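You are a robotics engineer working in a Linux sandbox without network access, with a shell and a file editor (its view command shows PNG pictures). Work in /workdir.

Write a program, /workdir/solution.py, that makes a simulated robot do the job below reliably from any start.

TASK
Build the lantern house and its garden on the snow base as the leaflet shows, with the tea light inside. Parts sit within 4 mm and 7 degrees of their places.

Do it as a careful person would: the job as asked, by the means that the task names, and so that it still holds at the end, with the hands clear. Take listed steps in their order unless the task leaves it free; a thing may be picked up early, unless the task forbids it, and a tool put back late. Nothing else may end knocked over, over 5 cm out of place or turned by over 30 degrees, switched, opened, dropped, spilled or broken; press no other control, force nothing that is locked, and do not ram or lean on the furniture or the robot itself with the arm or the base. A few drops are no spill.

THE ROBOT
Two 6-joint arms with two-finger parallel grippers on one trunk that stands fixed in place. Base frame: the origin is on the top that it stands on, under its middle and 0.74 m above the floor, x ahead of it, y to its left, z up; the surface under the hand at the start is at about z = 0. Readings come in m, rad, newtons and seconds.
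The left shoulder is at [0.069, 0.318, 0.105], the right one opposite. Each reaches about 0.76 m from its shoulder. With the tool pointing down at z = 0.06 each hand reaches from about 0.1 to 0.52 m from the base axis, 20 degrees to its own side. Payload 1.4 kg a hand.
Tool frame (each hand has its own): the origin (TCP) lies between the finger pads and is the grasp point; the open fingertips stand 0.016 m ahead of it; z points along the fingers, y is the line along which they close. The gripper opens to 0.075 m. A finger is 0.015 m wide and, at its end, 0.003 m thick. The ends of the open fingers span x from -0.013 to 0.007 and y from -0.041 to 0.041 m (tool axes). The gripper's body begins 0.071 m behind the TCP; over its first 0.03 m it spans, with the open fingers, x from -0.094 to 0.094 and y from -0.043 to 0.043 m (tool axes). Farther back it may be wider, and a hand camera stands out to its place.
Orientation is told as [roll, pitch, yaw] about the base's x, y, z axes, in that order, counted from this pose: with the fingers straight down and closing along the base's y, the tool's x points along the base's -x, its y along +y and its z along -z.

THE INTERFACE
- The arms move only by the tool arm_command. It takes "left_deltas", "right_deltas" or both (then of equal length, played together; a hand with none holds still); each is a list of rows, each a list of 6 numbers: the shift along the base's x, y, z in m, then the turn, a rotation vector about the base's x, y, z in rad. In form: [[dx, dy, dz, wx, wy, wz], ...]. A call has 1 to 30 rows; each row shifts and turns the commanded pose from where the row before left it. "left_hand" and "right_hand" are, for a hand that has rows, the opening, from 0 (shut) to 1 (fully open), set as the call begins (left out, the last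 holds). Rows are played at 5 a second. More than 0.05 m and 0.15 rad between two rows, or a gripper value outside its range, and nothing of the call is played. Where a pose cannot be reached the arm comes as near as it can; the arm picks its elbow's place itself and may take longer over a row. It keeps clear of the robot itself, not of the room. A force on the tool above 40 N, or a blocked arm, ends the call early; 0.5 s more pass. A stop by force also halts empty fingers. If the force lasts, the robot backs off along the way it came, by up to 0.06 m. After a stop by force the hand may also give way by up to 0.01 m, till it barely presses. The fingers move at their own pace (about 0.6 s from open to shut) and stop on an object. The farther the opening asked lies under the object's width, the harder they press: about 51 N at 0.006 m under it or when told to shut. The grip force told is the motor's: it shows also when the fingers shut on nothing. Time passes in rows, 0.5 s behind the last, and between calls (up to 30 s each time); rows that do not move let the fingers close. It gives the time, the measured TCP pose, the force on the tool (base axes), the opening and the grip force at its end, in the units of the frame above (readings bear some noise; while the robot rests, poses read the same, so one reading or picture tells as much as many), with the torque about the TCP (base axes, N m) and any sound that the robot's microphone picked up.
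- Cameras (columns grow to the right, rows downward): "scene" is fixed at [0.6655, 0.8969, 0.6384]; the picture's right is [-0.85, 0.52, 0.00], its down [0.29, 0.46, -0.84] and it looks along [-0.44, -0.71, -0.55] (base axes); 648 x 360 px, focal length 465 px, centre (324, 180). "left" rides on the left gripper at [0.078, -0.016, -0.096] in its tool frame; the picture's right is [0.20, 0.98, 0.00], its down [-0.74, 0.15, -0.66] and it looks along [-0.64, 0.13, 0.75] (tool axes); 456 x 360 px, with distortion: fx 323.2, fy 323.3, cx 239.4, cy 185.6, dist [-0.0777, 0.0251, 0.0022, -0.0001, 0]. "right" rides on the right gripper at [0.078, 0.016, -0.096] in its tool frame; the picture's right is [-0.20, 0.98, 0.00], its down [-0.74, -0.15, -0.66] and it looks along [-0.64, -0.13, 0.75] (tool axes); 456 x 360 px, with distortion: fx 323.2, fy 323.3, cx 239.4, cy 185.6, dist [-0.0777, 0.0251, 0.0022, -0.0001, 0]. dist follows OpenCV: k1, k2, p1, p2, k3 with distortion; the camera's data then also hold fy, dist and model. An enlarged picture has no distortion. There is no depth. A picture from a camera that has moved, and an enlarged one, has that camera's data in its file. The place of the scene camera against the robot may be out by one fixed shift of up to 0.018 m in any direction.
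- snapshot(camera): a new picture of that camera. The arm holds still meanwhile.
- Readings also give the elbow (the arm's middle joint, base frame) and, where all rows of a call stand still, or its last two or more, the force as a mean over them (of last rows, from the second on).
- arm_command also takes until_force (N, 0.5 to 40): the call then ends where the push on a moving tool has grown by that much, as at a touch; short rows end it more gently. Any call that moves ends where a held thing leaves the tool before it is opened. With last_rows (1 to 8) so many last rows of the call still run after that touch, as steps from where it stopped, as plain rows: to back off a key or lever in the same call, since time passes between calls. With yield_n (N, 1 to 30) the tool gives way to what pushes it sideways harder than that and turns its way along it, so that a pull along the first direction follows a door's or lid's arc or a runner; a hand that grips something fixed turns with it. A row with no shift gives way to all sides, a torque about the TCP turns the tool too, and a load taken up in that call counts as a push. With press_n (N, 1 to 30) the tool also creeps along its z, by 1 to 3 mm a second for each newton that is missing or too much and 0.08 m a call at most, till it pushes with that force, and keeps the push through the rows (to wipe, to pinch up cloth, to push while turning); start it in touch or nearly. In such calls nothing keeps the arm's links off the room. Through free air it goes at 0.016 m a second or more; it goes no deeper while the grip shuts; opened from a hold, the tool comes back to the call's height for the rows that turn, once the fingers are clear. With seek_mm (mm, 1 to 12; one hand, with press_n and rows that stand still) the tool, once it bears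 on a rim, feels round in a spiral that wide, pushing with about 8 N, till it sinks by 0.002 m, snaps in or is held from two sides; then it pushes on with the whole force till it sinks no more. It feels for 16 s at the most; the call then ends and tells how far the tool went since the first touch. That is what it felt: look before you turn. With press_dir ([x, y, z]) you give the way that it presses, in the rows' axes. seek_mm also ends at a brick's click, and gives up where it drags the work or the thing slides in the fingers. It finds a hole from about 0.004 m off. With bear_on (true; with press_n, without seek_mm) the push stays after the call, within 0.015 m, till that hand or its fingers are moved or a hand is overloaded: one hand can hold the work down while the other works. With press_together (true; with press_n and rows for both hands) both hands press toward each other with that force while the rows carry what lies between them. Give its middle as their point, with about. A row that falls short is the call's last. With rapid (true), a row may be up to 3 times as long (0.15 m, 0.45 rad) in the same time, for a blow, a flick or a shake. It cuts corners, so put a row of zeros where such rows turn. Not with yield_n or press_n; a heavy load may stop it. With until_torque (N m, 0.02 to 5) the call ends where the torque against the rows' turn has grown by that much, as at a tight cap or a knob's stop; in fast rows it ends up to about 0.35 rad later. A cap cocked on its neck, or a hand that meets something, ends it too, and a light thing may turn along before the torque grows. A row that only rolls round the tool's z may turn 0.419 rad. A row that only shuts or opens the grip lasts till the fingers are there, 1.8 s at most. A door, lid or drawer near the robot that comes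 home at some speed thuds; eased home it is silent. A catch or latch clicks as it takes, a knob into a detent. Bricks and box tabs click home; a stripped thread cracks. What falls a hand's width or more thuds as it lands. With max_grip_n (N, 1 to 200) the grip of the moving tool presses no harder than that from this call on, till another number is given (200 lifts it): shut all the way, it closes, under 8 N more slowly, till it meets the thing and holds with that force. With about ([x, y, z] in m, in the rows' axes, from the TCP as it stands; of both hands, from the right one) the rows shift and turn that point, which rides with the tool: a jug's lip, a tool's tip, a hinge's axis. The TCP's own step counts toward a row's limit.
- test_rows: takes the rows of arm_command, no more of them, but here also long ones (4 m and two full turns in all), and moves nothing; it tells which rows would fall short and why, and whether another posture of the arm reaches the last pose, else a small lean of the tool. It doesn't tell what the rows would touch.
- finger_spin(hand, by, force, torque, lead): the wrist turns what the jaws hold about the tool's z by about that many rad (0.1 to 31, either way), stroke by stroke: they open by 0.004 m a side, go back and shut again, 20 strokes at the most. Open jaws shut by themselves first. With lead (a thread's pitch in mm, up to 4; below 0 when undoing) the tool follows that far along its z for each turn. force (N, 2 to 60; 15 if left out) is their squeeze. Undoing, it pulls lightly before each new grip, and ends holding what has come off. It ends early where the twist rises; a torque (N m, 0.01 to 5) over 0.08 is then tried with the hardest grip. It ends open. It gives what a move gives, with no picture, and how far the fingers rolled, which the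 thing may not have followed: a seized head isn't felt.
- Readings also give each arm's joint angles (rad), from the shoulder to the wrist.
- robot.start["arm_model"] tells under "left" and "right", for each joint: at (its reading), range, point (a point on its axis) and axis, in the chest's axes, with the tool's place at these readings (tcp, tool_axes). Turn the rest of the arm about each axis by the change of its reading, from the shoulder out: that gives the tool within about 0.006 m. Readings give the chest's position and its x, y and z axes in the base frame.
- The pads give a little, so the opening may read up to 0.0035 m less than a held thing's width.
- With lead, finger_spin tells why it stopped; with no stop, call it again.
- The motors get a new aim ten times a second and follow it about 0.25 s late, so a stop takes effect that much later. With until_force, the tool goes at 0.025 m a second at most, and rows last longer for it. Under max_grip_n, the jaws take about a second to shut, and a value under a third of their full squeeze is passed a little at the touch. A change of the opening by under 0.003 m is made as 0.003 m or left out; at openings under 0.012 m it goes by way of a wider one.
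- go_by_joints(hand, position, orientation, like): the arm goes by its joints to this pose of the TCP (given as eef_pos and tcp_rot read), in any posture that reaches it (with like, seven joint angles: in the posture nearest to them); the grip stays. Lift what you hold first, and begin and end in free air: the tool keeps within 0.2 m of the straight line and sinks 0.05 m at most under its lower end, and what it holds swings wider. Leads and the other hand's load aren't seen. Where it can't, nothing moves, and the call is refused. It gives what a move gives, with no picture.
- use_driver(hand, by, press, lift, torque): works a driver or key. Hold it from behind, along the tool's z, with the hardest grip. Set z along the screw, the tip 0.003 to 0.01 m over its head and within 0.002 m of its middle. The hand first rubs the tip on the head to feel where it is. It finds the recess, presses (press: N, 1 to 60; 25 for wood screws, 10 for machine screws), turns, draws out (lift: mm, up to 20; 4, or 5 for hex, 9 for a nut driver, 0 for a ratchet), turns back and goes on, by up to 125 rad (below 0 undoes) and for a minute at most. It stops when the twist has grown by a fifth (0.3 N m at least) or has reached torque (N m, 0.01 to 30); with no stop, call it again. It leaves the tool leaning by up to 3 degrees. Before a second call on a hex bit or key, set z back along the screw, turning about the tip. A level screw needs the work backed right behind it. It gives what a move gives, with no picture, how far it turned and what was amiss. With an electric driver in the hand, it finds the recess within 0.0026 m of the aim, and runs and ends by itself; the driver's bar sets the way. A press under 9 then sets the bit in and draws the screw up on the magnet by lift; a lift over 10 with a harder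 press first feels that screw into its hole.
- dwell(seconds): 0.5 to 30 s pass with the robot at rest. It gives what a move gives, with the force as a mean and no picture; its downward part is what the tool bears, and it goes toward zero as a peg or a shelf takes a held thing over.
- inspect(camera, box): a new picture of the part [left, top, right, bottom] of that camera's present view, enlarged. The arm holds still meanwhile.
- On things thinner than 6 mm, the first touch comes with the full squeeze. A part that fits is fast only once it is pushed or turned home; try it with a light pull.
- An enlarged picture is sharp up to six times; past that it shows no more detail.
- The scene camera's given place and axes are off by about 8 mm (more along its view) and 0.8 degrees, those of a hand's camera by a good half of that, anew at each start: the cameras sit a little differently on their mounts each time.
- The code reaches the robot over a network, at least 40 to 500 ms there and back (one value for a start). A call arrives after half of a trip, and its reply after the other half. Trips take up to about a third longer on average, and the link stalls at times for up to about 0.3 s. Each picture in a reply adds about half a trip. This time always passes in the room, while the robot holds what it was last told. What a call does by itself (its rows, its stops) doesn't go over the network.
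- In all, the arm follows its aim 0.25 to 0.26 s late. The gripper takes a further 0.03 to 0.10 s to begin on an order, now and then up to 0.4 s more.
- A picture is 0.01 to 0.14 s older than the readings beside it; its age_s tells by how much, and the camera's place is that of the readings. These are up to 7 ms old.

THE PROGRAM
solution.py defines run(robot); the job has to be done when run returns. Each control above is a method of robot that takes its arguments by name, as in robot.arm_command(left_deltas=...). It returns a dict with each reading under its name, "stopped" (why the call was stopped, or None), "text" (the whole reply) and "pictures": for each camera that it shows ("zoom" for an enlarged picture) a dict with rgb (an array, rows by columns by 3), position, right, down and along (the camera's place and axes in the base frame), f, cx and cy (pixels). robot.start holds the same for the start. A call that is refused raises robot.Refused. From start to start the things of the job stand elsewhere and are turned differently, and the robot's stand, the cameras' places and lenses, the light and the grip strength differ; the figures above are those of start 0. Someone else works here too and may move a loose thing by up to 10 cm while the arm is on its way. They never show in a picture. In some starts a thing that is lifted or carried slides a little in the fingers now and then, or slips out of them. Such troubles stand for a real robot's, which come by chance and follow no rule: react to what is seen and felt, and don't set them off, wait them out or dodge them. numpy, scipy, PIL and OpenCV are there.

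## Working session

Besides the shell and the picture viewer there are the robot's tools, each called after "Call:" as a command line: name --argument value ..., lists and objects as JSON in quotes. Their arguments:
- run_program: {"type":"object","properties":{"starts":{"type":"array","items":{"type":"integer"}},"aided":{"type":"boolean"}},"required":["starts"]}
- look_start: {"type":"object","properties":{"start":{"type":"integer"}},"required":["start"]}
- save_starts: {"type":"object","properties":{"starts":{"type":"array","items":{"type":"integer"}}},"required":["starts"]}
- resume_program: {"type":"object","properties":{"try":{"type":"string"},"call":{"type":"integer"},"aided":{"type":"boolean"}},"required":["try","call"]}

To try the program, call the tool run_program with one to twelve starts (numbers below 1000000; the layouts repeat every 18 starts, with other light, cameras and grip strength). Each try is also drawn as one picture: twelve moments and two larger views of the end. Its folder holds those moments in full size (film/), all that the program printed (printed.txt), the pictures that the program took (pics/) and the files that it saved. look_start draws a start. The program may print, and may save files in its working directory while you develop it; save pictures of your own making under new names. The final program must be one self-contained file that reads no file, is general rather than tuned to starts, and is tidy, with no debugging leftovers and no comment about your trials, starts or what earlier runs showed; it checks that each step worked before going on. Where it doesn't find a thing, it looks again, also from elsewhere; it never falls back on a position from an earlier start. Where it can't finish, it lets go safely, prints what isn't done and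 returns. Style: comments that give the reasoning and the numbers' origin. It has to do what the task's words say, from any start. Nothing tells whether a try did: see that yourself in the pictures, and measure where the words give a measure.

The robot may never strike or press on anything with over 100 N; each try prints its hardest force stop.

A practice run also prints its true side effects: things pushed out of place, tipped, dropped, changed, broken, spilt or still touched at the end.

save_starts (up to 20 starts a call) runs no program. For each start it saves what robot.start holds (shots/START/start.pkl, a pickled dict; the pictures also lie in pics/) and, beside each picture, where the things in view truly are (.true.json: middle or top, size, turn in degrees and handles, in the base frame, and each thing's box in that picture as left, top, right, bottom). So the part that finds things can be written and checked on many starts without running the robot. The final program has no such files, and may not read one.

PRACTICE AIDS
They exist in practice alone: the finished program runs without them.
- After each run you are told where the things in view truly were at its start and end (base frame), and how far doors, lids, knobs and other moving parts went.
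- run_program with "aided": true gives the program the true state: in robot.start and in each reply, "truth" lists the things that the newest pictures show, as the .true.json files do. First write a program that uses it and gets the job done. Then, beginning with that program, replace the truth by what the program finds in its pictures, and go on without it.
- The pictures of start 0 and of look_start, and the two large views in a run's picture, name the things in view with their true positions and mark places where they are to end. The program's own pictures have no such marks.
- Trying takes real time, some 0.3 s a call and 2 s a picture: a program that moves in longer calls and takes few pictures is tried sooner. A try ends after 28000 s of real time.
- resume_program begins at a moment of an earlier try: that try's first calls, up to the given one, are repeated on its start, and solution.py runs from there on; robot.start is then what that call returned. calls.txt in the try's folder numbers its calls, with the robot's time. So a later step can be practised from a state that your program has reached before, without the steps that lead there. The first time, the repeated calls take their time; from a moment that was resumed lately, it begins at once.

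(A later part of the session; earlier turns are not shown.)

```bash
cd /workdir; cat src/d_kit.py src/d_tool.py src/e_vision.py
```

```text
# ---------------------------------------------------------------- the kit
# Sizes are in mm, measured by fitting each shape to close pictures of the part; the places are the leaflet's.
# A part's origin is the middle of its foot. The base's x runs to the right and its y away from the garden path.

BASE_TOP, TAB, PEG_DEPTH = 20, 9.5, 10
WELL, WELL_RADIUS, WELL_DEPTH = (-5, 15), 19.7, 7
SLOTS = {"left wall": (-47.5, 15, 90), "right wall": (37.5, 15, 90), "red gable": (-5, -27, 0),
         "white gable": (-5, 57, 0), "fence": (-78, -66, 0)}
HOLES = {"star": (-98, -18), "small tree": (95, 50), "tall tree": (-98, 45), "snowman": (92, -40)}
RACK_SLOTS = {"white gable": 105, "red gable": 50, "right wall": -5, "left wall": -60, "fence": -115}
BLOCK_TOP = 16
STAR_HOLE = (35, 0)


def spot(x, y, z, yaw=0):
    return standing(x * MM, y * MM, z * MM, yaw * DEG)


def cut(x, y, length, width, top, paint):
    """The rim of a rectangular opening in a top face."""
    return Mark([(u, v, top) for u, v in rectangle(x - length / 2, x + length / 2, y - width / 2, y + width / 2)[::-1]], EZ, paint)


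def bore(x, y, radius, top, paint):
    return Mark([(u, v, top) for u, v in arc(radius, x, y, 360, 20, 18)], EZ, paint)


def ball(radius, z, paint, x=0, y=0):
    return turned(arc(radius, 0, z, -80, 80, 17 if radius > 5 else 5), paint, spot(x, y, 0))


def peg(top):
    return turned([(3, 0), (4, 1), (4, top)], WOOD)


def plate(right_half, paint, *windows):
    """A plate on its tab. Heights count from the shoulder; the windows are printed on both faces."""
    pieces = [Solid(mirrored([(x, z + TAB) for x, z in right_half]), 5, paint),
              Solid(mirrored([(23.7, 0), (24.9, 1.2), (24.9, TAB + 1)]), 4.6, BIRCH)]
    for x0, x1, z0, z1 in windows:
        for s in (1, -1):
            pieces.append(Mark([(s * x, -s * 2.5, z + TAB) for x, z in rectangle(x0, x1, z0, z1)[::-1]], -s * EY, paint))
    return pieces


def base_body():
    slots = [cut(x, y, *((5.4, 50.4) if yaw else (50.4, 5.4)), BASE_TOP, WHITE) for x, y, yaw in SLOTS.values()]
    holes = [bore(x, y, 4.25, BASE_TOP, WHITE) for x, y in HOLES.values()]
    path = cut(-5, -57.5, 28, 51, BASE_TOP, WHITE)
    return Body(block(260, 170, BASE_TOP), bore(*WELL, WELL_RADIUS, BASE_TOP, WHITE), path, *slots, *holes)


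def fence_body():
    pickets = [p for x in (30, 15, 0) for p in ((x + 4, 8), (x + 4, 30.5), (x, 35), (x - 4, 30.5), (x - 4, 8))]
    return Body(*plate([(36, 0), (36, 8)] + pickets[:-2], WOOD), Solid(rectangle(-36, 36, 18.5 + TAB, 24.3 + TAB), 4, WOOD))


def roof_body():
    """The ridge runs along x."""
    slopes = Solid([(0, 57.6), (57.5, 0), (60, 2.6), (0, 62.6), (-60, 2.6), (-57.5, 0)], 110, SLATE, spot(0, 0, 0, 90))
    return Body(slopes, Solid(rectangle(-55, 55, 59, 79), 18), bore(0, 0, 4.3, 79, WHITE))


def star_body():
    points = [arc((18, 7.9)[k % 2], 0, 95, 90 + 36 * k, 0, 1)[0] for k in range(10)]
    return Body(peg(89), Solid(points, 9, GOLD))


def snowman_body():
    """He looks along -y."""
    nose = turned([(2.2, 12), (0.3, 22)], ORANGE, spot(0, 0, 54.1) @ turn(0, np.pi / 2))
    coals = [ball(1.4, z, BLACK, x, y) for x, y, z in
             ((4.7, -11.5, 58.3), (-4.7, -11.5, 58.3), (0, -16.2, 20), (0, -18, 27), (0, -17, 33.8))]
    return Body(peg(11), ball(18, 27.8, WHITE), ball(13, 54.1, WHITE), rod(11.4, 42.6, 45.7, BLUE),
                turned([(3, 66), (3, 75), (2, 76)], WOOD), nose, *coals)


def leaflet_body():
    """The board leans back from y = -96 at its foot to y = 96 at its top."""
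    return Body(Solid([(-96.5, 2), (-93, 0), (96.5, 263), (93, 265)], 420, WHITE, turn(2, np.pi / 2)))


class Thing:
    """Something on the table. Its pose is kept against its `host`: the thing or the arm that bears it, if any."""

    def __init__(self, name, body, turns=1, rests=(0,), grips=(), depth=0, guises=None):
        self.name, self.body, self.grips, self.depth = name, body, grips, depth * MM
        self.printed = name == "leaflet" or name in SLOTS
        self.turns, self.guises = (turn(2, np.arange(n) * 2 * np.pi / n) for n in (turns, guises or turns))
        self.rests = np.array([shift(z=-apply(T, body.edges[:, 0])[:, 2].min()) @ T for T in turn(0, np.array(rests) * DEG)])
        self.host, self.on_host, self.last_place = None, None, None
        self.goal_host, self.on_goal_host = None, None
        self.aside = np.zeros(3)                         # it comes down off its place by so much, clear of its neighbours

    @property
    def pose(self):
        return self.on_host if self.host is None else self.host.pose @ self.on_host

    @pose.setter
    def pose(self, T):
        self.on_host = T if self.host is None else inv(self.host.pose) @ T

    @property
    def found(self):
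        return self.on_host is not None and (not isinstance(self.host, Thing) or self.host.found)

    @property
    def goal(self):
        return self.goal_host.pose @ self.on_goal_host

    def put(self, host, T):
        self.host = host
        self.pose = T

    def lose(self):
        self.last_place, self.host, self.on_host = place_of(self.pose), None, None

    def miss(self):
        """The step from the thing's place to where its middle is, for the best of its like turns."""
        middle = shift(z=self.body.middle[2])
        steps = step_between(np.eye(4), inv(self.goal @ self.turns @ middle) @ self.pose @ middle)
        return steps[norm(steps[:, 3:]).argmin()] * [1, 1, 1, 1, 1, len(self.turns) < ROUND]


ROUND = 24                                               # a round part is tried at so many turns about its axis


def grip(z, width, price=0.0, x=0, tips=8, turn_by=0):
    """The fingers close on a point (x, z) of the part, along its y unless turned, and reach `tips` beyond it."""
    return spot(x, 0, z, turn_by), width * MM, tips * MM, price


def kit():
    """The things by name, the parts in the leaflet's order.

    turns: in how many turns about its axis a part is the same. guises: in how many its outline alone is.
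    rests: the tilts (degrees) at which it can rest. depth: how far it sinks into its seat.
    """
    gable = [(45, 0), (45, 65), (0, 110)]
    wall = Body(*plate([(39, 0), (39, 62.5)], RED, (4.9, 31.4, 20.5, 48.8), (-31.4, -4.9, 20.5, 48.8)))
    tea_light = Body(turned([(18, 0), (19, 1), (19, 18.3), (18, 20)]), turned([(2.8, 20), (4.5, 26), (3.2, 32), (0.5, 38)], AMBER))
    small_tree = [(16.5, 20), (16.5, 23), (9.9, 38.3), (13.1, 38.3), (5.9, 55.4), (8.5, 55.4), (1.1, 75)]
    tall_tree = [(22, 20), (22, 25), (13.3, 50), (17.5, 50), (7.85, 78), (11.3, 78), (1, 110)]
    wall_grips = [grip(52, 5)]
    gable_grips = [grip(95, 5), grip(78, 5, 0.2), grip(62, 5, 0.5, 25)]
    things = [
        Thing("base", base_body(), guises=2),
        Thing("leaflet", leaflet_body()),
        Thing("rack", Body(block(110, 270, BLOCK_TOP, BEECH))),
        Thing("garden block", Body(block(115, 210, BLOCK_TOP, BEECH))),
        Thing("tea light", tea_light, ROUND, (0, 90), [grip(16, 38, tips=5)], WELL_DEPTH),
        Thing("left wall", wall, 2, (0, 90), wall_grips, TAB),
        Thing("right wall", wall, 2, (0, 90), wall_grips, TAB),
        Thing("red gable", Body(*plate(gable, RED, (-15.2, 15.2, 0.5, 47.5), (-13.2, 13.2, 55.7, 84))), 2, (0, 90), gable_grips, TAB),
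        Thing("white gable", Body(*plate(gable, WHITE, (-15.2, 15.2, 33.7, 66))), 2, (0, 90), gable_grips, TAB),
        Thing("roof", roof_body(), 2, (0, 135), [grip(72, 18)], 8),
        Thing("chimney", Body(peg(11.5), rod(8.5, 11.5, 39, ORANGE), rod(10.4, 39, 42.5)), ROUND, (0, 86, 180),
              [grip(40.5, 20.8)], 11.5),
        Thing("star", star_body(), 2, (0, 90), [grip(95, 9), grip(60, 8, 1), grip(60, 8, 1.5, turn_by=90)], PEG_DEPTH),
        Thing("small tree", Body(peg(20), turned(small_tree, LIGHT_GREEN)), ROUND, (0, 102),
              [grip(22, 33), grip(38.5, 26.2, 0.5), grip(38.5, 26.2, 2, tips=4)], PEG_DEPTH),
        Thing("tall tree", Body(peg(20), turned(tall_tree, DARK_GREEN)), ROUND, (0, 100),
              [grip(23, 44), grip(50, 35, 0.5), grip(50, 35, 2, tips=4)], PEG_DEPTH),
        Thing("snowman", snowman_body(), 1, (0, 102), [grip(27.8, 36), grip(54.1, 26, 0.5), grip(54.1, 26, 2, tips=4)],
              PEG_DEPTH, guises=ROUND),
        Thing("fence", fence_body(), 2, (0, 90), [grip(32, 5), grip(32, 5, 0.5, 15), grip(32, 5, 1, 28)], TAB),
        Thing("hat", Body(turned([(13.5, 0), (13.5, 3), (9.5, 3), (9.5, 18)], BLACK)), ROUND, (0, 105, 180), [grip(14, 19, tips=7)], 9),
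    ]
    things = {thing.name: thing for thing in things}
    goals = {name: ("base", spot(x, y, BASE_TOP - TAB, yaw)) for name, (x, y, yaw) in SLOTS.items()}
    goals.update({name: ("base", spot(x, y, BASE_TOP - PEG_DEPTH)) for name, (x, y) in HOLES.items()})
    goals.update({"tea light": ("base", spot(*WELL, BASE_TOP - WELL_DEPTH)), "roof": ("base", spot(*WELL, 72.4, 90)),
                  "chimney": ("roof", spot(0, 0, 67.5)), "hat": ("snowman", spot(0, 0, 67))})
    for name, (host, T) in goals.items():
        things[name].goal_host, things[name].on_goal_host = things[host], T
    things["red gable"].aside, things["white gable"].aside = -8 * MM * EY, 8 * MM * EY
    for name, y in RACK_SLOTS.items():
        things[name].host, things[name].on_host = things["rack"], spot(0, y, BLOCK_TOP - TAB)
    things["star"].host, things["star"].on_host = things["garden block"], spot(*STAR_HOLE, BLOCK_TOP - PEG_DEPTH)
    return things


# ---------------------------------------------------------------- the gripper and the links
# A finger (mm, tool frame), measured in side views of the gripper. One edge runs straight along x = 6; the columns
# give z, the x of the slanted edge and the thickness.

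FINGER = np.array([(16, -5.3, 2.6), (0, -19.5, 5.4), (-9.6, -29, 7.2), (-30, -49, 14.8), (-40, -60, 20),
                   (-58, -93, 28), (-70, -93, 30)]) * MM
FINGER_EDGE = 6 * MM
FINGERTIP = np.array([-1.5, 0, 16]) * MM                 # the middle of the pads, drawn out to the tips' level


def finger_balls():
    """Balls (x, y, z, radius) that fill the finger at +y when it is shut."""
    balls = []
    for z in np.array([14.5, 9, 2, -6, -15, -25, -36, -48, -60]) * MM:
        radius = np.interp(-z, -FINGER[:, 0], FINGER[:, 2]) / 2
        far = np.interp(radius / 2 - z, -FINGER[:, 0], FINGER[:, 1])
        count = int(np.ceil((FINGER_EDGE - far - 2 * radius) / max(0.006, 1.3 * radius))) + 1
        balls += [(x, radius, z, radius) for x in np.linspace(far + radius, FINGER_EDGE - radius, count)]
    return np.array(balls)


FINGER_BALLS = finger_balls()
PALM_BALLS = np.array([(x, y, -0.082, 0.012) for x in np.linspace(-0.083, -0.007, 6) for y in np.linspace(-0.033, 0.033, 5)]
                      + [(-0.044, 0, z, 0.032) for z in (-0.112, -0.14, -0.17)] + [(-0.083, 0, -0.1, 0.018)])
LINK_BALLS = (np.array([(0, 0, z, 0.045) for z in np.linspace(0.05, UPPER_ARM, 5)]),
              np.array([(x, 0, 0.06, 0.045) for x in np.linspace(0.03, FOREARM[0], 6)]),
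              np.array([(0, 0, 0.035, 0.04), (0.045, 0, 0, 0.04), (0.045, 0, 0.035, 0.035)]))
LINK_COUNT = sum(map(len, LINK_BALLS))


def tool_balls(hand, gap):
    """Balls that fill the gripper with its fingers `gap` apart, and the camera on its stalk."""
    finger = FINGER_BALLS + [0, gap / 2, 0, 0]
    stalk = np.linspace([-0.01, 0, -0.12, 0.008], [0.065, -0.014 * SIDE[hand], -0.11, 0.008], 7)
    camera = [(0.083, -0.017 * SIDE[hand], -0.105, 0.018)]
    return np.vstack([finger, finger * [1, -1, 1, 1], PALM_BALLS, stalk, camera])


def finger_lines(gap):
    """The edges of both fingers that the hand's own camera sees against the table."""
    z, far, thickness = FINGER[:4].T
    outer = np.stack([0 * z + FINGER_EDGE, gap / 2 + thickness, z], 1)[::-1]
    inner = np.stack([far, 0 * z + gap / 2, z], 1)
    tip = [(FINGER_EDGE, gap / 2, z[0])]
    marks = []
    for s in (1, -1):
        marks.append(Mark((np.vstack([outer, tip]) * [1, s, 1] / MM)[::s], EX, BLACK, closed=False))
        marks.append(Mark((np.vstack([tip, inner]) * [1, s, 1] / MM)[::s], -s * EY, BLACK, closed=False))
    return Body(*marks)


def gripper_lumps(gap):
    """Corners of convex lumps that together cover what the camera sees of its own gripper."""
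    rings = [[(x, gap / 2 + y, z) for x in (FINGER_EDGE, far) for y in (0, thickness)] for z, far, thickness in FINGER]
    lumps = [np.array(a + b) * [1, s, 1] for a, b in zip(rings, rings[1:]) for s in (1, -1)]
    return lumps + [np.stack(combinations([-0.094, 0.005], [-0.046, 0.046], [-0.069, -0.08]), 1)]


# ---------------------------------------------------------------- pictures

FAINT_EDGE = 0.03                                        # change of colour a pixel, against the colour, of a faint edge
SHADE = np.float32([1, -0.04, 0.07])
EDGE_NOISE = 1.0                                         # pixels; generous, as neighbouring edge points err alike


def likeness(tones, paint, upward=0.0):
    """How well (0 to 1) each tone agrees with a paint, or with its own row of paints.

    The less a face points upward, the darker it may be; shade is warm, as it is lit by the oak top.
    """
    paint = np.asarray(paint, np.float32)
    miss = tones - paint[..., :3]
    shade = np.clip(-miss[..., 0], 0, 1 - 0.7 * np.float32(upward))
    miss = (miss + shade[..., None] * SHADE) / paint[..., [3, 4, 4]]
    return np.exp(-dot(miss, miss) / 4)


def sample(image, pixels, outside=None):
    """The image's values at pixels (... x 2) that need not be whole."""
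    flat = np.reshape(pixels, (-1, 2))
    grid = np.zeros((len(flat) // 512 + 1, 512, 2), np.float32)
    grid.reshape(-1, 2)[:len(flat)] = flat
    values = cv2.remap(image, grid, None, cv2.INTER_LINEAR, borderValue=outside or 0,
                       borderMode=cv2.BORDER_REPLICATE if outside is None else cv2.BORDER_CONSTANT)
    return values.reshape((-1,) + image.shape[2:])[:len(flat)].reshape(np.shape(pixels)[:-1] + image.shape[2:])


class Lens:
    def __init__(self, data):
        self.focal = np.array([data["f"], data.get("fy") or data["f"]])
        self.centre = np.array([data["cx"], data["cy"]])
        self.distortion = np.zeros(5) if data.get("dist") is None else np.array(data["dist"])
        self.size = np.array(np.shape(data["rgb"])[1::-1])

    def bend(self, xy):
        k1, k2, p1, p2, _ = self.distortion
        x, y = xy[..., 0], xy[..., 1]
        r2 = x * x + y * y
        grow = 1 + k1 * r2 + k2 * r2 * r2
        return np.stack([x * grow + 2 * p1 * x * y + p2 * (r2 + 2 * x * x), y * grow + p1 * (r2 + 2 * y * y) + 2 * p2 * x * y], -1)

    def pixels(self, seen):
        """Pixels of points given in the camera's frame."""
        return self.bend(np.clip(seen[..., :2] / np.maximum(seen[..., 2:], MM), -3, 3)) * self.focal + self.centre

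    def rays(self, pixels):
        xy = bent = (pixels - self.centre) / self.focal
        for _ in range(3):
            xy = xy + bent - self.bend(xy)
        return np.insert(xy, 2, 1, -1)

    def cover(self, lumps, grow):
        """A mask of the convex lumps with these corners (camera frame), grown by some pixels."""
        mask = np.zeros(self.size[::-1], np.uint8)
        for corners in lumps:
            corners = corners[corners[:, 2] > 0.01]
            if len(corners):
                cv2.fillConvexPoly(mask, cv2.convexHull(np.round(self.pixels(corners)).astype(np.int32)), 1)
        return cv2.dilate(mask, np.ones((2 * grow + 1,) * 2, np.uint8)).astype(np.float32)


class Picture:
    """`pose` is the camera's; `blind` marks the pixels of the own gripper and `known` those that need no explaining."""

    def __init__(self, data, pose):
        self.lens, self.pose = Lens(data), pose
        self.rgb = np.asarray(data["rgb"], np.float32)
        logs = np.log(self.rgb / self.white() + 0.06).astype(np.float32)
        self.tones = np.dstack([logs.mean(-1), logs[..., 0] - logs[..., 1], logs[..., 2] - logs[..., 1]])
        self.blind = np.zeros(self.rgb.shape[:2], np.float32)
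        self.table = likeness(self.tones, OAK, 1)
        self.known = self.table.copy()

    def white(self):
        """Exposure and colour cast change from picture to picture; the oak top, or else the lightest spot, tells them."""
        colours = self.rgb[::3, ::3].reshape(-1, 3) + 1
        red, blue = np.log(colours[:, 0] / colours[:, 1]), np.log(colours[:, 2] / colours[:, 1])
        oak = (np.abs(red - blue - 0.55) < 0.2) & (np.abs(red - 0.17) < 0.12) & (colours[:, 1] > 40)
        return np.median(colours[oak], 0) / [0.63, 0.52, 0.39] if oak.mean() > 0.03 else np.percentile(colours, 97, 0)

    def pixels(self, points):
        return self.lens.pixels((points - place_of(self.pose)) @ self.pose[:3, :3])

    def on_level(self, pixels, height):
        """Where the rays through these pixels reach the given height."""
        ray = self.lens.rays(pixels) @ self.pose[:3, :3].T
        return place_of(self.pose) + ray * ((height - self.pose[2, 3]) / np.minimum(ray[..., 2], -0.05))[..., None]

    def shows(self, pixels):
        return sample(self.blind, pixels, outside=1) < 0.01

    def explain(self, lumps, paints=None):
        """Mark the pixels that these convex lumps cover as known, so that a search is not drawn to them.

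        With paints, pixels of other colours stay unexplained: they belong to something in front."""
        at = np.nonzero(self.lens.cover([apply(inv(self.pose), lump) for lump in lumps], 2))
        like = 1 if paints is None else 2 * np.max([likeness(self.tones[at], paint) for paint in paints], 0)
        self.known[at] = np.maximum(self.known[at], np.minimum(like, 1))

    def news(self, pixels, paints):
        """How much these pixels speak for something of these paints that is not yet known."""
        return likeness(sample(self.tones, pixels), paints) * (1 - sample(self.known, pixels, outside=1))


# ---------------------------------------------------------------- fitting a body's edges into pictures

def outward(rows, eye):
    """The direction across each edge, square to the line of sight, that leads out of the body."""
    point, direction, _, _, out = rows.transpose(1, 0, 2)
    across = unit(np.cross(direction, point - eye))
    return across * np.where(dot(across, out) < 0, -1, 1)[:, None]


class Outline:
    """The edges of a body that a picture should show, and where along each one's normal the picture has an edge."""

    def __init__(self, picture, body, T, obstacles, reach):
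        eye = place_of(inv(T) @ picture.pose)
        point, _, face_a, face_b, _ = body.edges.transpose(1, 0, 2)
        front_a, front_b = (dot(eye - point, face) > 0 for face in (face_a, face_b))
        crease = front_a & front_b & (dot(face_a, face_b) < 0.5)
        wanted = face_b.any(1) | (reach <= 6 or not body.solids)       # marks lie too close together for a wide look
        k = np.nonzero(((front_a != front_b) | crease) & wanted)[0]
        k = k[picture.shows(picture.pixels(apply(T, point[k])))]
        lifted = apply(T, point[k] + 0.7 * MM * unit(face_a[k] + face_b[k]))
        k = k[~hidden(place_of(picture.pose), lifted, [(body, T, 0), *obstacles])]
        rows = carried(T, body.edges[k])
        out = outward(rows, place_of(picture.pose))
        a_within = np.where(crease[k], dot(rows[:, 2] - rows[:, 3], out) < 0, front_a[k])
        self.picture, self.points, self.paints, self.creases = picture, point[k], body.edge_paint[k], crease[k]
        self.upward = np.where(a_within[:, None], rows[:, 2:4, 2], rows[:, 3:1:-1, 2])
        self.pixels, self.normals = picture.pixels(rows[:, 0]), unit((out @ picture.pose[:3, :3])[:, :2])
        self.targets, self.plain = self.find(reach)

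    def find(self, reach):
        """The likeliest edge within `reach` pixels of each point, and how plain it is (0 to 1)."""
        steps = np.arange(-2 * reach - 6, 2 * reach + 7) / 2
        pixels = self.pixels[:, None] + steps[:, None] * self.normals[:, None]
        sideways = self.normals[:, None, ::-1] * [1, -1]
        colours = sum(sample(self.picture.rgb, pixels + s * sideways) for s in (-1, 0, 1)) / 3
        smooth = colours[:, :-2] + 2 * colours[:, 1:-1] + colours[:, 2:]
        slope = norm(smooth[:, 2:] - smooth[:, :-2])[:, 3:-3] / 4
        middle, before, after = slope[:, 1:-1], slope[:, :-2], slope[:, 2:]
        contrast = middle / (norm(colours[:, :-12] + colours[:, 12:]) / 2 + 30)
        tones, seen = sample(self.picture.tones, pixels), self.picture.shows(pixels)
        inner, outer = (likeness(tones, self.paints[:, None], self.upward[:, n, None]) for n in (0, 1))
        inner, outer = np.maximum(inner[:, :-12], inner[:, 2:-10]), outer[:, 12:]
        plain = contrast ** 2 / (contrast ** 2 + FAINT_EDGE ** 2) * (0.1 + 0.9 * inner)
        plain *= (middle >= before) & (middle > after) & seen[:, 2:-10] & seen[:, 10:-2]
        beyond = np.where(self.creases[:, None], 0.2 + outer, 1 - 0.6 * outer)
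        best = (plain * beyond * contrast ** 0.3 * np.exp(-(steps[6:-6] / reach) ** 2)).argmax(1)
        at = np.arange(len(best)), best
        peak = np.clip((after - before)[at] / np.maximum(2 * middle - before - after, 1e-6)[at] / 4, -0.25, 0.25)
        return self.pixels + (steps[6:-6][best] + peak)[:, None] * self.normals, plain[at]

    def linearise(self, T, frame):
        """How each edge's miss (pixels) changes with a small step of the pose T in `frame`, and the miss itself."""
        points = apply(T, self.points)
        seen = apply(inv(self.picture.pose), points)
        pull = np.c_[self.normals, -dot(self.normals, seen[:, :2]) / seen[:, 2]] * self.picture.lens.focal[0] / seen[:, 2:]
        pull = pull @ (inv(self.picture.pose) @ frame)[:3, :3]
        return np.c_[pull, np.cross(apply(inv(frame), points), pull)], dot(self.targets - self.picture.pixels(points), self.normals)


class Fit:
    """A pose fitted to edges: of the `expected` edge points, a number (`count`) or share (`support`) were met."""

    def __init__(self, body, T, pictures, doubt, frame=None, reaches=(6, 4, 3, 2, 2), obstacles=(), start=None):
        """T is the pose expected, to within `doubt`: three shifts and three turns about the axes of `frame`."""
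        prior = np.diag(np.asarray(doubt, float) ** -2)
        frame = pose(p=apply(T, body.middle[None])[0]) if frame is None else frame
        self.pose = T if start is None else start
        for reach in reaches:
            self.outlines = [Outline(picture, body, self.pose, obstacles, reach) for picture in pictures]
            plain = np.concatenate([o.plain for o in self.outlines])
            for scale in reach * np.array([0.6, 0.35, 0.25, 0.25]):
                A, miss = (np.concatenate(x) for x in zip(*(o.linearise(self.pose, frame) for o in self.outlines)))
                weight = plain / (1 + (miss / scale) ** 2) ** 2 / EDGE_NOISE ** 2
                strayed = step_between(np.eye(4), inv(frame) @ self.pose @ inv(T) @ frame)
                self.information = (A.T * weight) @ A
                step = np.linalg.solve(self.information + prior, (A.T * weight) @ miss - prior @ strayed)
                self.pose = frame @ stepped(np.eye(4), step) @ inv(frame) @ self.pose
        met = ((plain > 0.3) & (np.abs(miss) < 1))[~np.concatenate([o.creases for o in self.outlines])]
        self.expected, self.count, self.support = len(met), met.sum(), met.sum() / (len(met) + 5)

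    def merit(self):
        return self.count * self.support


# ---------------------------------------------------------------- searching pictures for a body

def agreement(pictures, body, poses, depth):
    """For each pose, how far the pictures show the body's paints up to `depth` inside its outline and not outside."""
    total, weight = np.zeros(len(poses)), np.zeros(len(poses))
    point, _, face_a, face_b, _ = body.sketch.transpose(1, 0, 2)
    depths = depth * (0.618 * np.arange(len(point)) % 1)
    for picture in pictures:
        seen = inv(picture.pose) @ poses
        middle = apply(seen, body.middle[None])[:, 0]
        bound = picture.lens.size / 2 + picture.lens.focal * body.radius / np.maximum(middle[:, 2:], 0.05) / 2
        near = np.nonzero((np.abs(picture.lens.pixels(middle) - picture.lens.size / 2) < bound).all(1))[0]
        eye = place_of(inv(seen[near]))
        front_a, front_b = (eye @ face.T > dot(point, face) for face in (face_a, face_b))
        k, j = np.nonzero(front_a != front_b)
        out = outward(body.sketch[j], eye[k]) * (depths[j] + 1.5 * norm(point[j] - eye[k]) / picture.lens.focal[0])[:, None]
        R, p = seen[near, :3, :3][k], seen[near, :3, 3][k]
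        inner, outer = (picture.lens.pixels(np.einsum("nij,nj->ni", R, point[j] + s * out) + p) for s in (-1, 1))
        share = picture.shows(inner) / np.bincount(k)[k]
        value = picture.news(inner, body.sketch_paint[j]) * (1 - 0.95 * picture.news(outer, body.sketch_paint[j]))
        total[near] += np.bincount(k, share * value, len(near))
        weight[near] += np.bincount(k, share, len(near))
    return total / (weight + 0.5)


def guesses(pictures, body, rests, count):
    """Resting poses that lay a random point of the body's skin on a random pixel of that paint."""
    poses = []
    paints, which = np.unique(body.skin_paint, axis=0, return_inverse=True)
    for n, paint in enumerate(paints):
        pixels = [np.stack(combinations(*(np.arange(1, size, 2) for size in p.lens.size)), 1) for p in pictures]
        odds = [p.news(at, paint) ** 3 * p.shows(at) for p, at in zip(pictures, pixels)]
        for picture, at, chance in zip(pictures, pixels, odds):
            share = int(count / len(paints) * np.sqrt(chance.sum()) / (sum(np.sqrt(x.sum()) for x in odds) + 1))
            if share:
                T = turn(2, RANDOM.uniform(0, 2 * np.pi, share)) @ RANDOM.choice(rests, share)
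                point = apply(T, RANDOM.choice(body.skin[which == n, :1], share))[:, 0]
                ground = picture.on_level(RANDOM.choice(at, share, p=chance / chance.sum()), point[:, 2])
                poses.append(pose(p=(ground - point) * [1, 1, 0]) @ T)
    return np.vstack(poses + [np.zeros((0, 4, 4))])


def refine(pictures, thing, poses, possible, loose=0.0, keep=4):
    """The best few distinct poses, with their agreement, after shaking the guesses about less and less.

    They stay on their level unless `loose` (rad) allows for cameras that point otherwise than thought.
    """
    body = thing.body
    marks = body.middle + body.radius * np.eye(3)
    for size, count in ((0.3, 48), (0.2, 32), (0.13, 20), (0.08, 12), (0.05, 8), (0.03, 6), (0.015, keep)):
        poses = poses[possible(poses)]
        value = agreement(pictures, body, poses, max(size, 0.1) * body.radius)
        order = np.argsort(-value)[:1000]
        places, best = apply(poses, marks), []
        while len(order) and len(best) < count:
            best.append(order[0])
            twins = apply(poses[order[0]] @ thing.guises, marks)
            order = order[norm(places[order, None] - twins).max(2).min(1) > 0.5 * body.radius]
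        poses, value = poses[best], value[best]
        if count == keep or not len(poses):
            return poses, value
        poses = np.repeat(poses, 900 // count, 0)
        shake = RANDOM.normal(size=(len(poses), 6)) * size * RANDOM.uniform(0.1, 1, (len(poses), 1))
        shake[::900 // count] = 0
        shake *= [body.radius, body.radius, 5 * loose * body.radius, 5 * loose, 5 * loose, 1]
        poses = stepped(poses @ pose(p=body.middle), shake) @ pose(p=-body.middle)
```

```bash
cd /workdir; cat src/f_arm.py src/g_plan.py
```

```text
# ---------------------------------------------------------------- an arm as it truly stands
# The motors read each joint a few degrees off, shoulder and elbow sag with reach, and the camera sits a little off
# its mount. These fourteen errors are fitted to pictures of the fingers and of the base.

USUAL_ERRORS = np.r_[np.zeros(6), 0.04, 0.03, np.zeros(6)]
ERROR_SPREAD = np.r_[[2.2 * DEG] * 6, 0.015, 0.015, [4 * MM] * 3, [0.4 * DEG] * 3]
PLAY = np.r_[[0.6 * MM] * 3, [0.15 * DEG] * 3]           # what such a fit leaves unexplained at the camera


def camera_pose(data):
    return pose(rot(rotvec(np.stack([data["right"], data["down"], data["along"]], 1))), data["position"])


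def joint_errors(errors, q):
    """True joint angles less their readings."""
    elbow, wrist = (x[..., None] for x in hand_reach(q))
    return errors[:6] + (elbow + wrist) * errors[6] * np.eye(6)[1] + wrist * errors[7] * np.eye(6)[2]


class Sighting:
    """Where a camera saw the base from joint readings q or, without q, its own fingers."""

    def __init__(self, arm, picture, fit, q=None):
        self.arm, self.q, self.seen = arm, q, inv(picture.pose) @ fit.pose
        play = np.diag(PLAY ** 2) * (0.01 if q is None else 1)
        spread = np.linalg.inv(fit.information + np.diag(ERROR_SPREAD[8:] ** -2) / 100) + play
        self.weight = np.linalg.inv(np.linalg.cholesky(spread))

    def miss(self, errors, base):
        mount = self.arm.nominal_mount @ stepped(np.eye(4), errors[8:])
        tool = base if self.q is None else forward(self.arm.hand, self.q + joint_errors(errors, self.q))
        return self.weight @ step_between(np.eye(4), inv(tool @ mount) @ base @ inv(self.seen))


def calibrate(arms, sightings, base):
    """Fit the arms' errors to the sightings. Gives the pose of the base, which lies flat on the table."""
    def misses(x):
        errors = {arm: USUAL_ERRORS + ERROR_SPREAD * e for arm, e in zip(arms, x[3:].reshape(len(arms), -1))}
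        T = standing(x[0] / 100, x[1] / 100, 0, x[2] / 30)
        each = [s.miss(errors[s.arm], T) for s in sightings]
        return np.concatenate([x[3:]] + [miss / (1 + miss @ miss / 40) ** 0.25 for miss in each])

    first = np.r_[100 * base[:2, 3], 30 * yaw_of(base), *[(arm.errors - USUAL_ERRORS) / ERROR_SPREAD for arm in arms]]
    x = least_squares(misses, first, xtol=1e-4, ftol=1e-4).x
    for arm, e in zip(arms, x[3:].reshape(len(arms), -1)):
        arm.errors = USUAL_ERRORS + ERROR_SPREAD * e
    return standing(x[0] / 100, x[1] / 100, 0, x[2] / 30)


def rocking(poses, point, angles):
    """The tool pose(s), rocked about one point of the tool by these angles (mrad) in ever other directions.

    Friction holds each joint up to 6 mrad short of its command. Rocking keeps all of them moving, and as it dies away
    it leaves them about in the middle of that band."""
    phases = 2.4 * np.arange(len(angles))
    turns = np.array(angles)[:, None] / 1000 * np.stack([np.cos(phases), np.sin(phases), 0.6 * np.cos(1.3 * phases)], 1)
    return stepped(poses @ pose(p=point), np.c_[0 * turns, turns]) @ pose(p=-point)


class Trouble(Exception):
    """A step did not work out."""


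class Arm:
    """One arm. Poses and joint angles are the true ones, as far as they are known, unless they are called readings."""

    def __init__(self, robot, hand):
        self.robot, self.hand = robot, hand
        self.errors, self.doubt = USUAL_ERRORS, 0.025     # doubt: how far the hand may be from where it is thought
        self.load, self.load_width = None, 0
        self.read(robot.start)
        self.command, self.trim = self.reading, np.zeros(6)
        self.lens = Lens(robot.start["pictures"][hand])
        self.nominal_mount = inv(self.reading) @ camera_pose(robot.start["pictures"][hand])

    def read(self, reply):
        R = Rotation.from_euler("xyz", reply[self.hand + "_tcp_rot"]).as_matrix()
        self.reading = pose(R, reply[self.hand + "_eef_pos"]) @ FINGERS_DOWN
        self.gap, self.force = reply[self.hand + "_finger_gap"], np.array(reply[self.hand + "_wrist_force"])

    def joints_at(self, reading):
        q = inverse(self.hand, reading)[0]
        return q + joint_errors(self.errors, q)

    def readings_of(self, q):
        return q - joint_errors(self.errors, q - joint_errors(self.errors, q))

    @property
    def q(self):
        return self.joints_at(self.reading)

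    @property
    def pose(self):
        return forward(self.hand, self.q)

    @property
    def mount(self):
        return self.nominal_mount @ stepped(np.eye(4), self.errors[8:])

    def reach(self, T):
        """Joint angles for tool poses, and how far they stay from their ends, be it truly or as read."""
        q, room = inverse(self.hand, T)
        return q, np.minimum(room, joint_room(self.readings_of(q)))

    def send(self, commands, **options):
        """Play the commanded poses, which are readings. The robot takes rows to four decimals, so each row makes up for
        the rounding of the one before."""
        for first in range(0, len(commands), 30):
            rows = []
            for command in commands[first:first + 30]:
                rows.append(step_between(self.command, command).round(4).tolist())
                self.command = stepped(self.command, rows[-1])
            reply = self.robot.arm_command(**{self.hand + "_deltas": rows}, **options)
            self.read(reply)
            short = [text for text in reply["text"].splitlines() if "out of reach" in text]
            if reply["stopped"] or short:
                self.command = self.reading
                raise Trouble(f"the {self.hand} arm stopped: {reply['stopped'] or short[0]}")

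    def play(self, path, rest=1):
        """Go through the joint angles, one row for each, and stand still for `rest` rows."""
        commands = forward(self.hand, self.readings_of(np.array([*path] + [path[-1]] * rest)))
        self.trim = np.zeros(6)
        self.send([*line(self.command, commands[0], 0.045, 0.14), *commands[1:]])

    def aim(self, T):
        """The reading(s) at which the tool has pose(s) T."""
        return forward(self.hand, self.readings_of(inverse(self.hand, T)[0]))

    def follow(self, poses, stride=0.008):
        """Move the tool straight to the first of the poses, and on through the others, one row for each."""
        commands = stepped(self.aim(np.array(poses)), self.trim)
        self.send([*line(self.command, commands[0], stride, 5 * stride), *commands[1:]])

    def settle(self, T, point, within):
        """Ask again, allowing for what is missing, till this point of the tool is where it should be."""
        for _ in range(4):
            self.follow(rocking(T, point, (18, 15, 12, 9, 6, 3, 0, 0)))
            if norm(apply(T, point[None]) - apply(self.pose, point[None])) < within:
                return
            self.trim += 0.7 * step_between(self.reading, self.aim(T))

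    def downward(self, point):
        """How the command has to move, for each metre that it sinks, so that this point of the tool pushes straight down.

        The three big joints are equally stiff springs (80 N m a radian), and they give more readily one way than another."""
        levers = (apply(forward(self.hand, self.q + 1e-4 * np.eye(6)[:3]), point[None]) - apply(self.pose, point[None]))[:, 0]
        give = levers[:, 2] @ levers
        return -give / give[2]

    def set_gap(self, gap, rows=2):
        self.send([self.command] * rows, **{self.hand + "_hand": float(np.clip(gap / FULL_GAP, 0, 1))})

    def blind(self, gap):
        """The pixels that the gripper covers."""
        return self.lens.cover([apply(inv(self.mount), lump) for lump in gripper_lumps(gap)], 2)

    def look(self):
        shot = Shot(self, self.robot.snapshot(camera=self.hand)["pictures"][self.hand])
        self.reading = shot.reading
        return shot

    def cargo(self):
        return self.load and (self.load.body, self.load.on_host)

    def holds(self, width):
        """The pads give by up to 3.5 mm."""
        return max(width - 5 * MM, 0.7 * MM) < self.gap < width + 3 * MM

    def balls(self, q, gap, load=None):
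        """Centres and radii of the balls of the links, then the gripper, then a load: (body, pose in the tool)."""
        in_tool = tool_balls(self.hand, gap)
        if load:
            skin = load[0].skin[::len(load[0].skin) // 250 + 1, 0]
            in_tool = np.vstack([in_tool, np.insert(apply(load[1], skin), 3, 0, 1)])
        groups = LINK_BALLS + (in_tool,)
        centres = [apply(T, balls[:, :3]) for T, balls in zip(link_frames(self.hand, q), groups)]
        return np.concatenate(centres, -2), np.concatenate([balls[:, 3] for balls in groups])

    def lumps(self):
        centres, radii = self.balls(self.q, self.gap)
        cube = np.stack(combinations(*[[-0.8, 0.8]] * 3), 1)
        return list(centres[:LINK_COUNT, None] + radii[:LINK_COUNT, None, None] * cube)

    def as_obstacles(self, margin):
        centres, radii = self.balls(self.q, self.gap)
        return [(Balls(centres[k], radii[k]), np.eye(4), margin) for k in (slice(LINK_COUNT), slice(LINK_COUNT, None))]


class Shot(Picture):
    """A picture from a hand's camera."""

    def __init__(self, arm, data):
        super().__init__(data, None)
        self.arm, self.gap = arm, arm.gap
        self.reading = camera_pose(data) @ inv(arm.nominal_mount)
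        self.locate()

    def locate(self):
        self.q = self.arm.joints_at(self.reading)
        self.pose = forward(self.arm.hand, self.q) @ self.arm.mount
        self.blind = self.arm.blind(self.gap)

    def sight_fingers(self):
        """The camera may sit up to 9 mm off, which is more than a finger's thickness, so the fit starts from many places."""
        fingers, tool = finger_lines(self.gap), forward(self.arm.hand, self.q)
        self.blind = 0 * self.blind
        starts = self.pose @ shift(*combinations(*[np.linspace(-7, 7, 5) * MM] * 2)) @ inv(self.pose) @ tool
        fits = [Fit(fingers, tool, [self], ERROR_SPREAD[8:], self.pose, (10, 8, 5, 3, 3), start=T) for T in starts]
        fit = max(fits, key=lambda fit: fit.count)
        return [Sighting(self.arm, self, fit)] if fit.support > 0.4 else []


# ---------------------------------------------------------------- keeping clear

CEILING = 0.125                                          # no loose thing is taller, so a hand above it is safe from moved ones
TRAVEL_GAP = 0.02
JOINT_LEVER = np.array([0.35, 0.4, 0.3, 0.2, 0.18, 0.1])  # about how far the hand moves with a radian of each joint
FOOT = Body(block(72, 200, 12), rod(45, 0, 150))
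MAST = Body(rod(50, 0, 90), rod(42, 0, 700, at=spot(0, 0, 60) @ turn(1, -0.29)))
WALL = Body(block(2400, 400, 1200))
# The cameras cannot look behind the robot, where walls and shelves may stand; the arms stay out of there.
UNSEEN = [(WALL, spot(-430, 0, 0, 90), 0)] + [(WALL, spot(x, s * y, 0), 0) for s in (1, -1) for x, y in ((-1250, 630), (0, 960))]


def foot_pose(hand):
    return pose(p=arm_foot(hand) * [1, 1, 0])


def gaps(arm, q, obstacles, gap, load=None):
    """For each posture, the least gap to the table, the obstacles and the arm's own links, and its lowest height."""
    centres, radii = arm.balls(q, gap, load)
    low = (centres[..., 2] - radii)[:, 2:].min(1)         # the first two balls belong to the shoulder
    hand, hand_radii = centres[:, LINK_COUNT - 3:], radii[LINK_COUNT - 3:]
    result = [clearance(centres, radii, obstacles), clearance(hand, hand_radii, [(FOOT, foot_pose(arm.hand), 0)])]
    upper = apply(inv(link_frames(arm.hand, q)[0]), hand)
    upper[..., 2] -= np.clip(upper[..., 2], 0, UPPER_ARM)
    return np.min(result + [(norm(upper) - hand_radii).min(1) - 0.05, low + 5 * MM], 0), low


def dense(corners, spacing=0.006):
    """Postures close together on the straight lines between these."""
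    lengths = np.r_[0, np.cumsum(norm(np.diff(corners, axis=0) * JOINT_LEVER))]
    at = np.linspace(0, lengths[-1], int(lengths[-1] / spacing) + 2)
    return np.stack([np.interp(at, lengths, joint) for joint in np.transpose(corners)], 1)


def paced(hand, path, strides=0.04):
    """Rows along a dense path that move the hand by `strides` at most, and less at its start and end."""
    T = forward(hand, path)
    steps = step_between(T[:-1], T[1:])
    lengths = np.maximum(norm(steps[:, :3]), 0.3 * norm(steps[:, 3:])) + 1e-9
    gone = np.cumsum(lengths)
    strides = np.minimum(strides, 0.008 + 0.5 * np.minimum(gone, gone[-1] - gone))
    rows = np.r_[0, np.cumsum(lengths / strides)]
    at = np.linspace(0, rows[-1], int(rows[-1]) + 2)[1:]
    return np.stack([np.interp(at, rows, joint) for joint in path.T], 1)


def lifted(arm, q, count):
    """Postures above this one. The wrist cannot point straight down high up, so they also lean outward and draw in."""
    T = forward(arm.hand, q)
    out = unit((place_of(T) - arm_foot(arm.hand)) * [1, 1, 0])
    rise, lean, draw = RANDOM.uniform([0.015, -0.3, -0.3], [0.2, 1, 1], (count, 3)).T
    lean, draw = (np.maximum(x, 0)[:, None] * rise[:, None] for x in (lean, draw))
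    q, room = arm.reach(stepped(T, np.c_[rise[:, None] * EZ - draw * out, 5 * lean * np.cross(out, EZ)]))
    return q[room > 0.03]


def route(arm, start, goal, obstacles, gap, load=None):
    """Rows of joint angles from start to goal, or None. Away from both ends they keep a wide gap and stay high."""
    ends = np.array([start, goal])
    end_poses, (end_gaps, end_lows) = forward(arm.hand, ends), gaps(arm, ends, obstacles, gap, load)
    least_room = min(0.03, joint_room(ends).min() - 0.01)

    def leeway(q):
        """The gap at each posture, or -1 where it is too small or the hand too low."""
        apart = step_between(end_poses[:, None], forward(arm.hand, q))
        turned_by = 0.05 * norm(apart[..., 3:])
        needed = (end_gaps[:, None] - 2 * MM + 0.1 * (norm(apart[..., :3]) + turned_by)).min(0)
        floor = (end_lows[:, None] - 0.012 + 1.2 * norm(apart[..., :2]) + turned_by).min(0)
        have, low = gaps(arm, q, obstacles, gap, load)
        free = (have >= np.minimum(needed, TRAVEL_GAP)) & (low >= np.minimum(floor, CEILING)) & (joint_room(q) > least_room)
        return np.where(free, np.maximum(have, 0), -1)

    for spread in (0.1, 0.3, 0.6):
        above = np.vstack([ends, lifted(arm, start, 50), lifted(arm, goal, 50)])
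        a, b = RANDOM.choice(above, (2, 100))
        nodes = np.vstack([above[2:], a + RANDOM.random((100, 1)) * (b - a) + RANDOM.normal(0, spread, (100, 6))])
        nodes = np.vstack([ends, nodes[leeway(nodes) >= 0]])
        lengths, checked = cdist(nodes * JOINT_LEVER, nodes * JOINT_LEVER) + 0.01, set()
        for _ in range(150):
            following = dijkstra(lengths, indices=1, return_predecessors=True)[1]
            chain = [0]
            while following[chain[-1]] >= 0:
                chain.append(following[chain[-1]])
            if chain[-1] != 1:
                break
            for i, j in zip(chain, chain[1:]):
                if (i, j) not in checked and leeway(dense(nodes[[i, j]], 0.012)).min() < 0:
                    lengths[i, j] = lengths[j, i] = np.inf
                    lengths[[i, j]] *= 1.03                  # other ways through these two are less likely to be free too
                    lengths[:, [i, j]] *= 1.03
                    break
                checked.add((i, j))
            else:
                path = dense(nodes[chain])
                return paced(arm.hand, path, np.clip(1.2 * leeway(path)[1:], 0.01, 0.04))


# ---------------------------------------------------------------- where to look from

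def views(arm, points, obstacles, distances, gap, load=None, count=3000):
    """Free postures above the ceiling that look at some of the points, and which points each of them shows."""
    azimuth, roll, tilt, distance, offset = RANDOM.uniform([0, 0, 0, distances[0], 0], [2 * np.pi, 2 * np.pi, 1, distances[1], 0.3], (count, 5)).T
    cameras = (pose(p=RANDOM.choice(points, count)) @ turn(2, azimuth) @ turn(1, np.pi - tilt) @ turn(2, roll)
               @ shift(z=-distance) @ turn(0, -offset))
    q, room = arm.reach(cameras @ inv(arm.mount))
    q, cameras = q[room > 0.1][:500], cameras[room > 0.1][:500]
    have, low = gaps(arm, q, obstacles, gap, load)
    free = (have > TRAVEL_GAP) & (low > CEILING + arm.doubt)
    q, seen = q[free], apply(inv(cameras[free]), points)
    margin = cv2.dilate(np.pad(arm.blind(gap)[1:-1, 1:-1], 1, constant_values=1), np.ones((21, 21), np.uint8))
    return q, (sample(margin, arm.lens.pixels(seen), outside=1) < 0.01) & (norm(seen) < 1.5 * distances[1])
```

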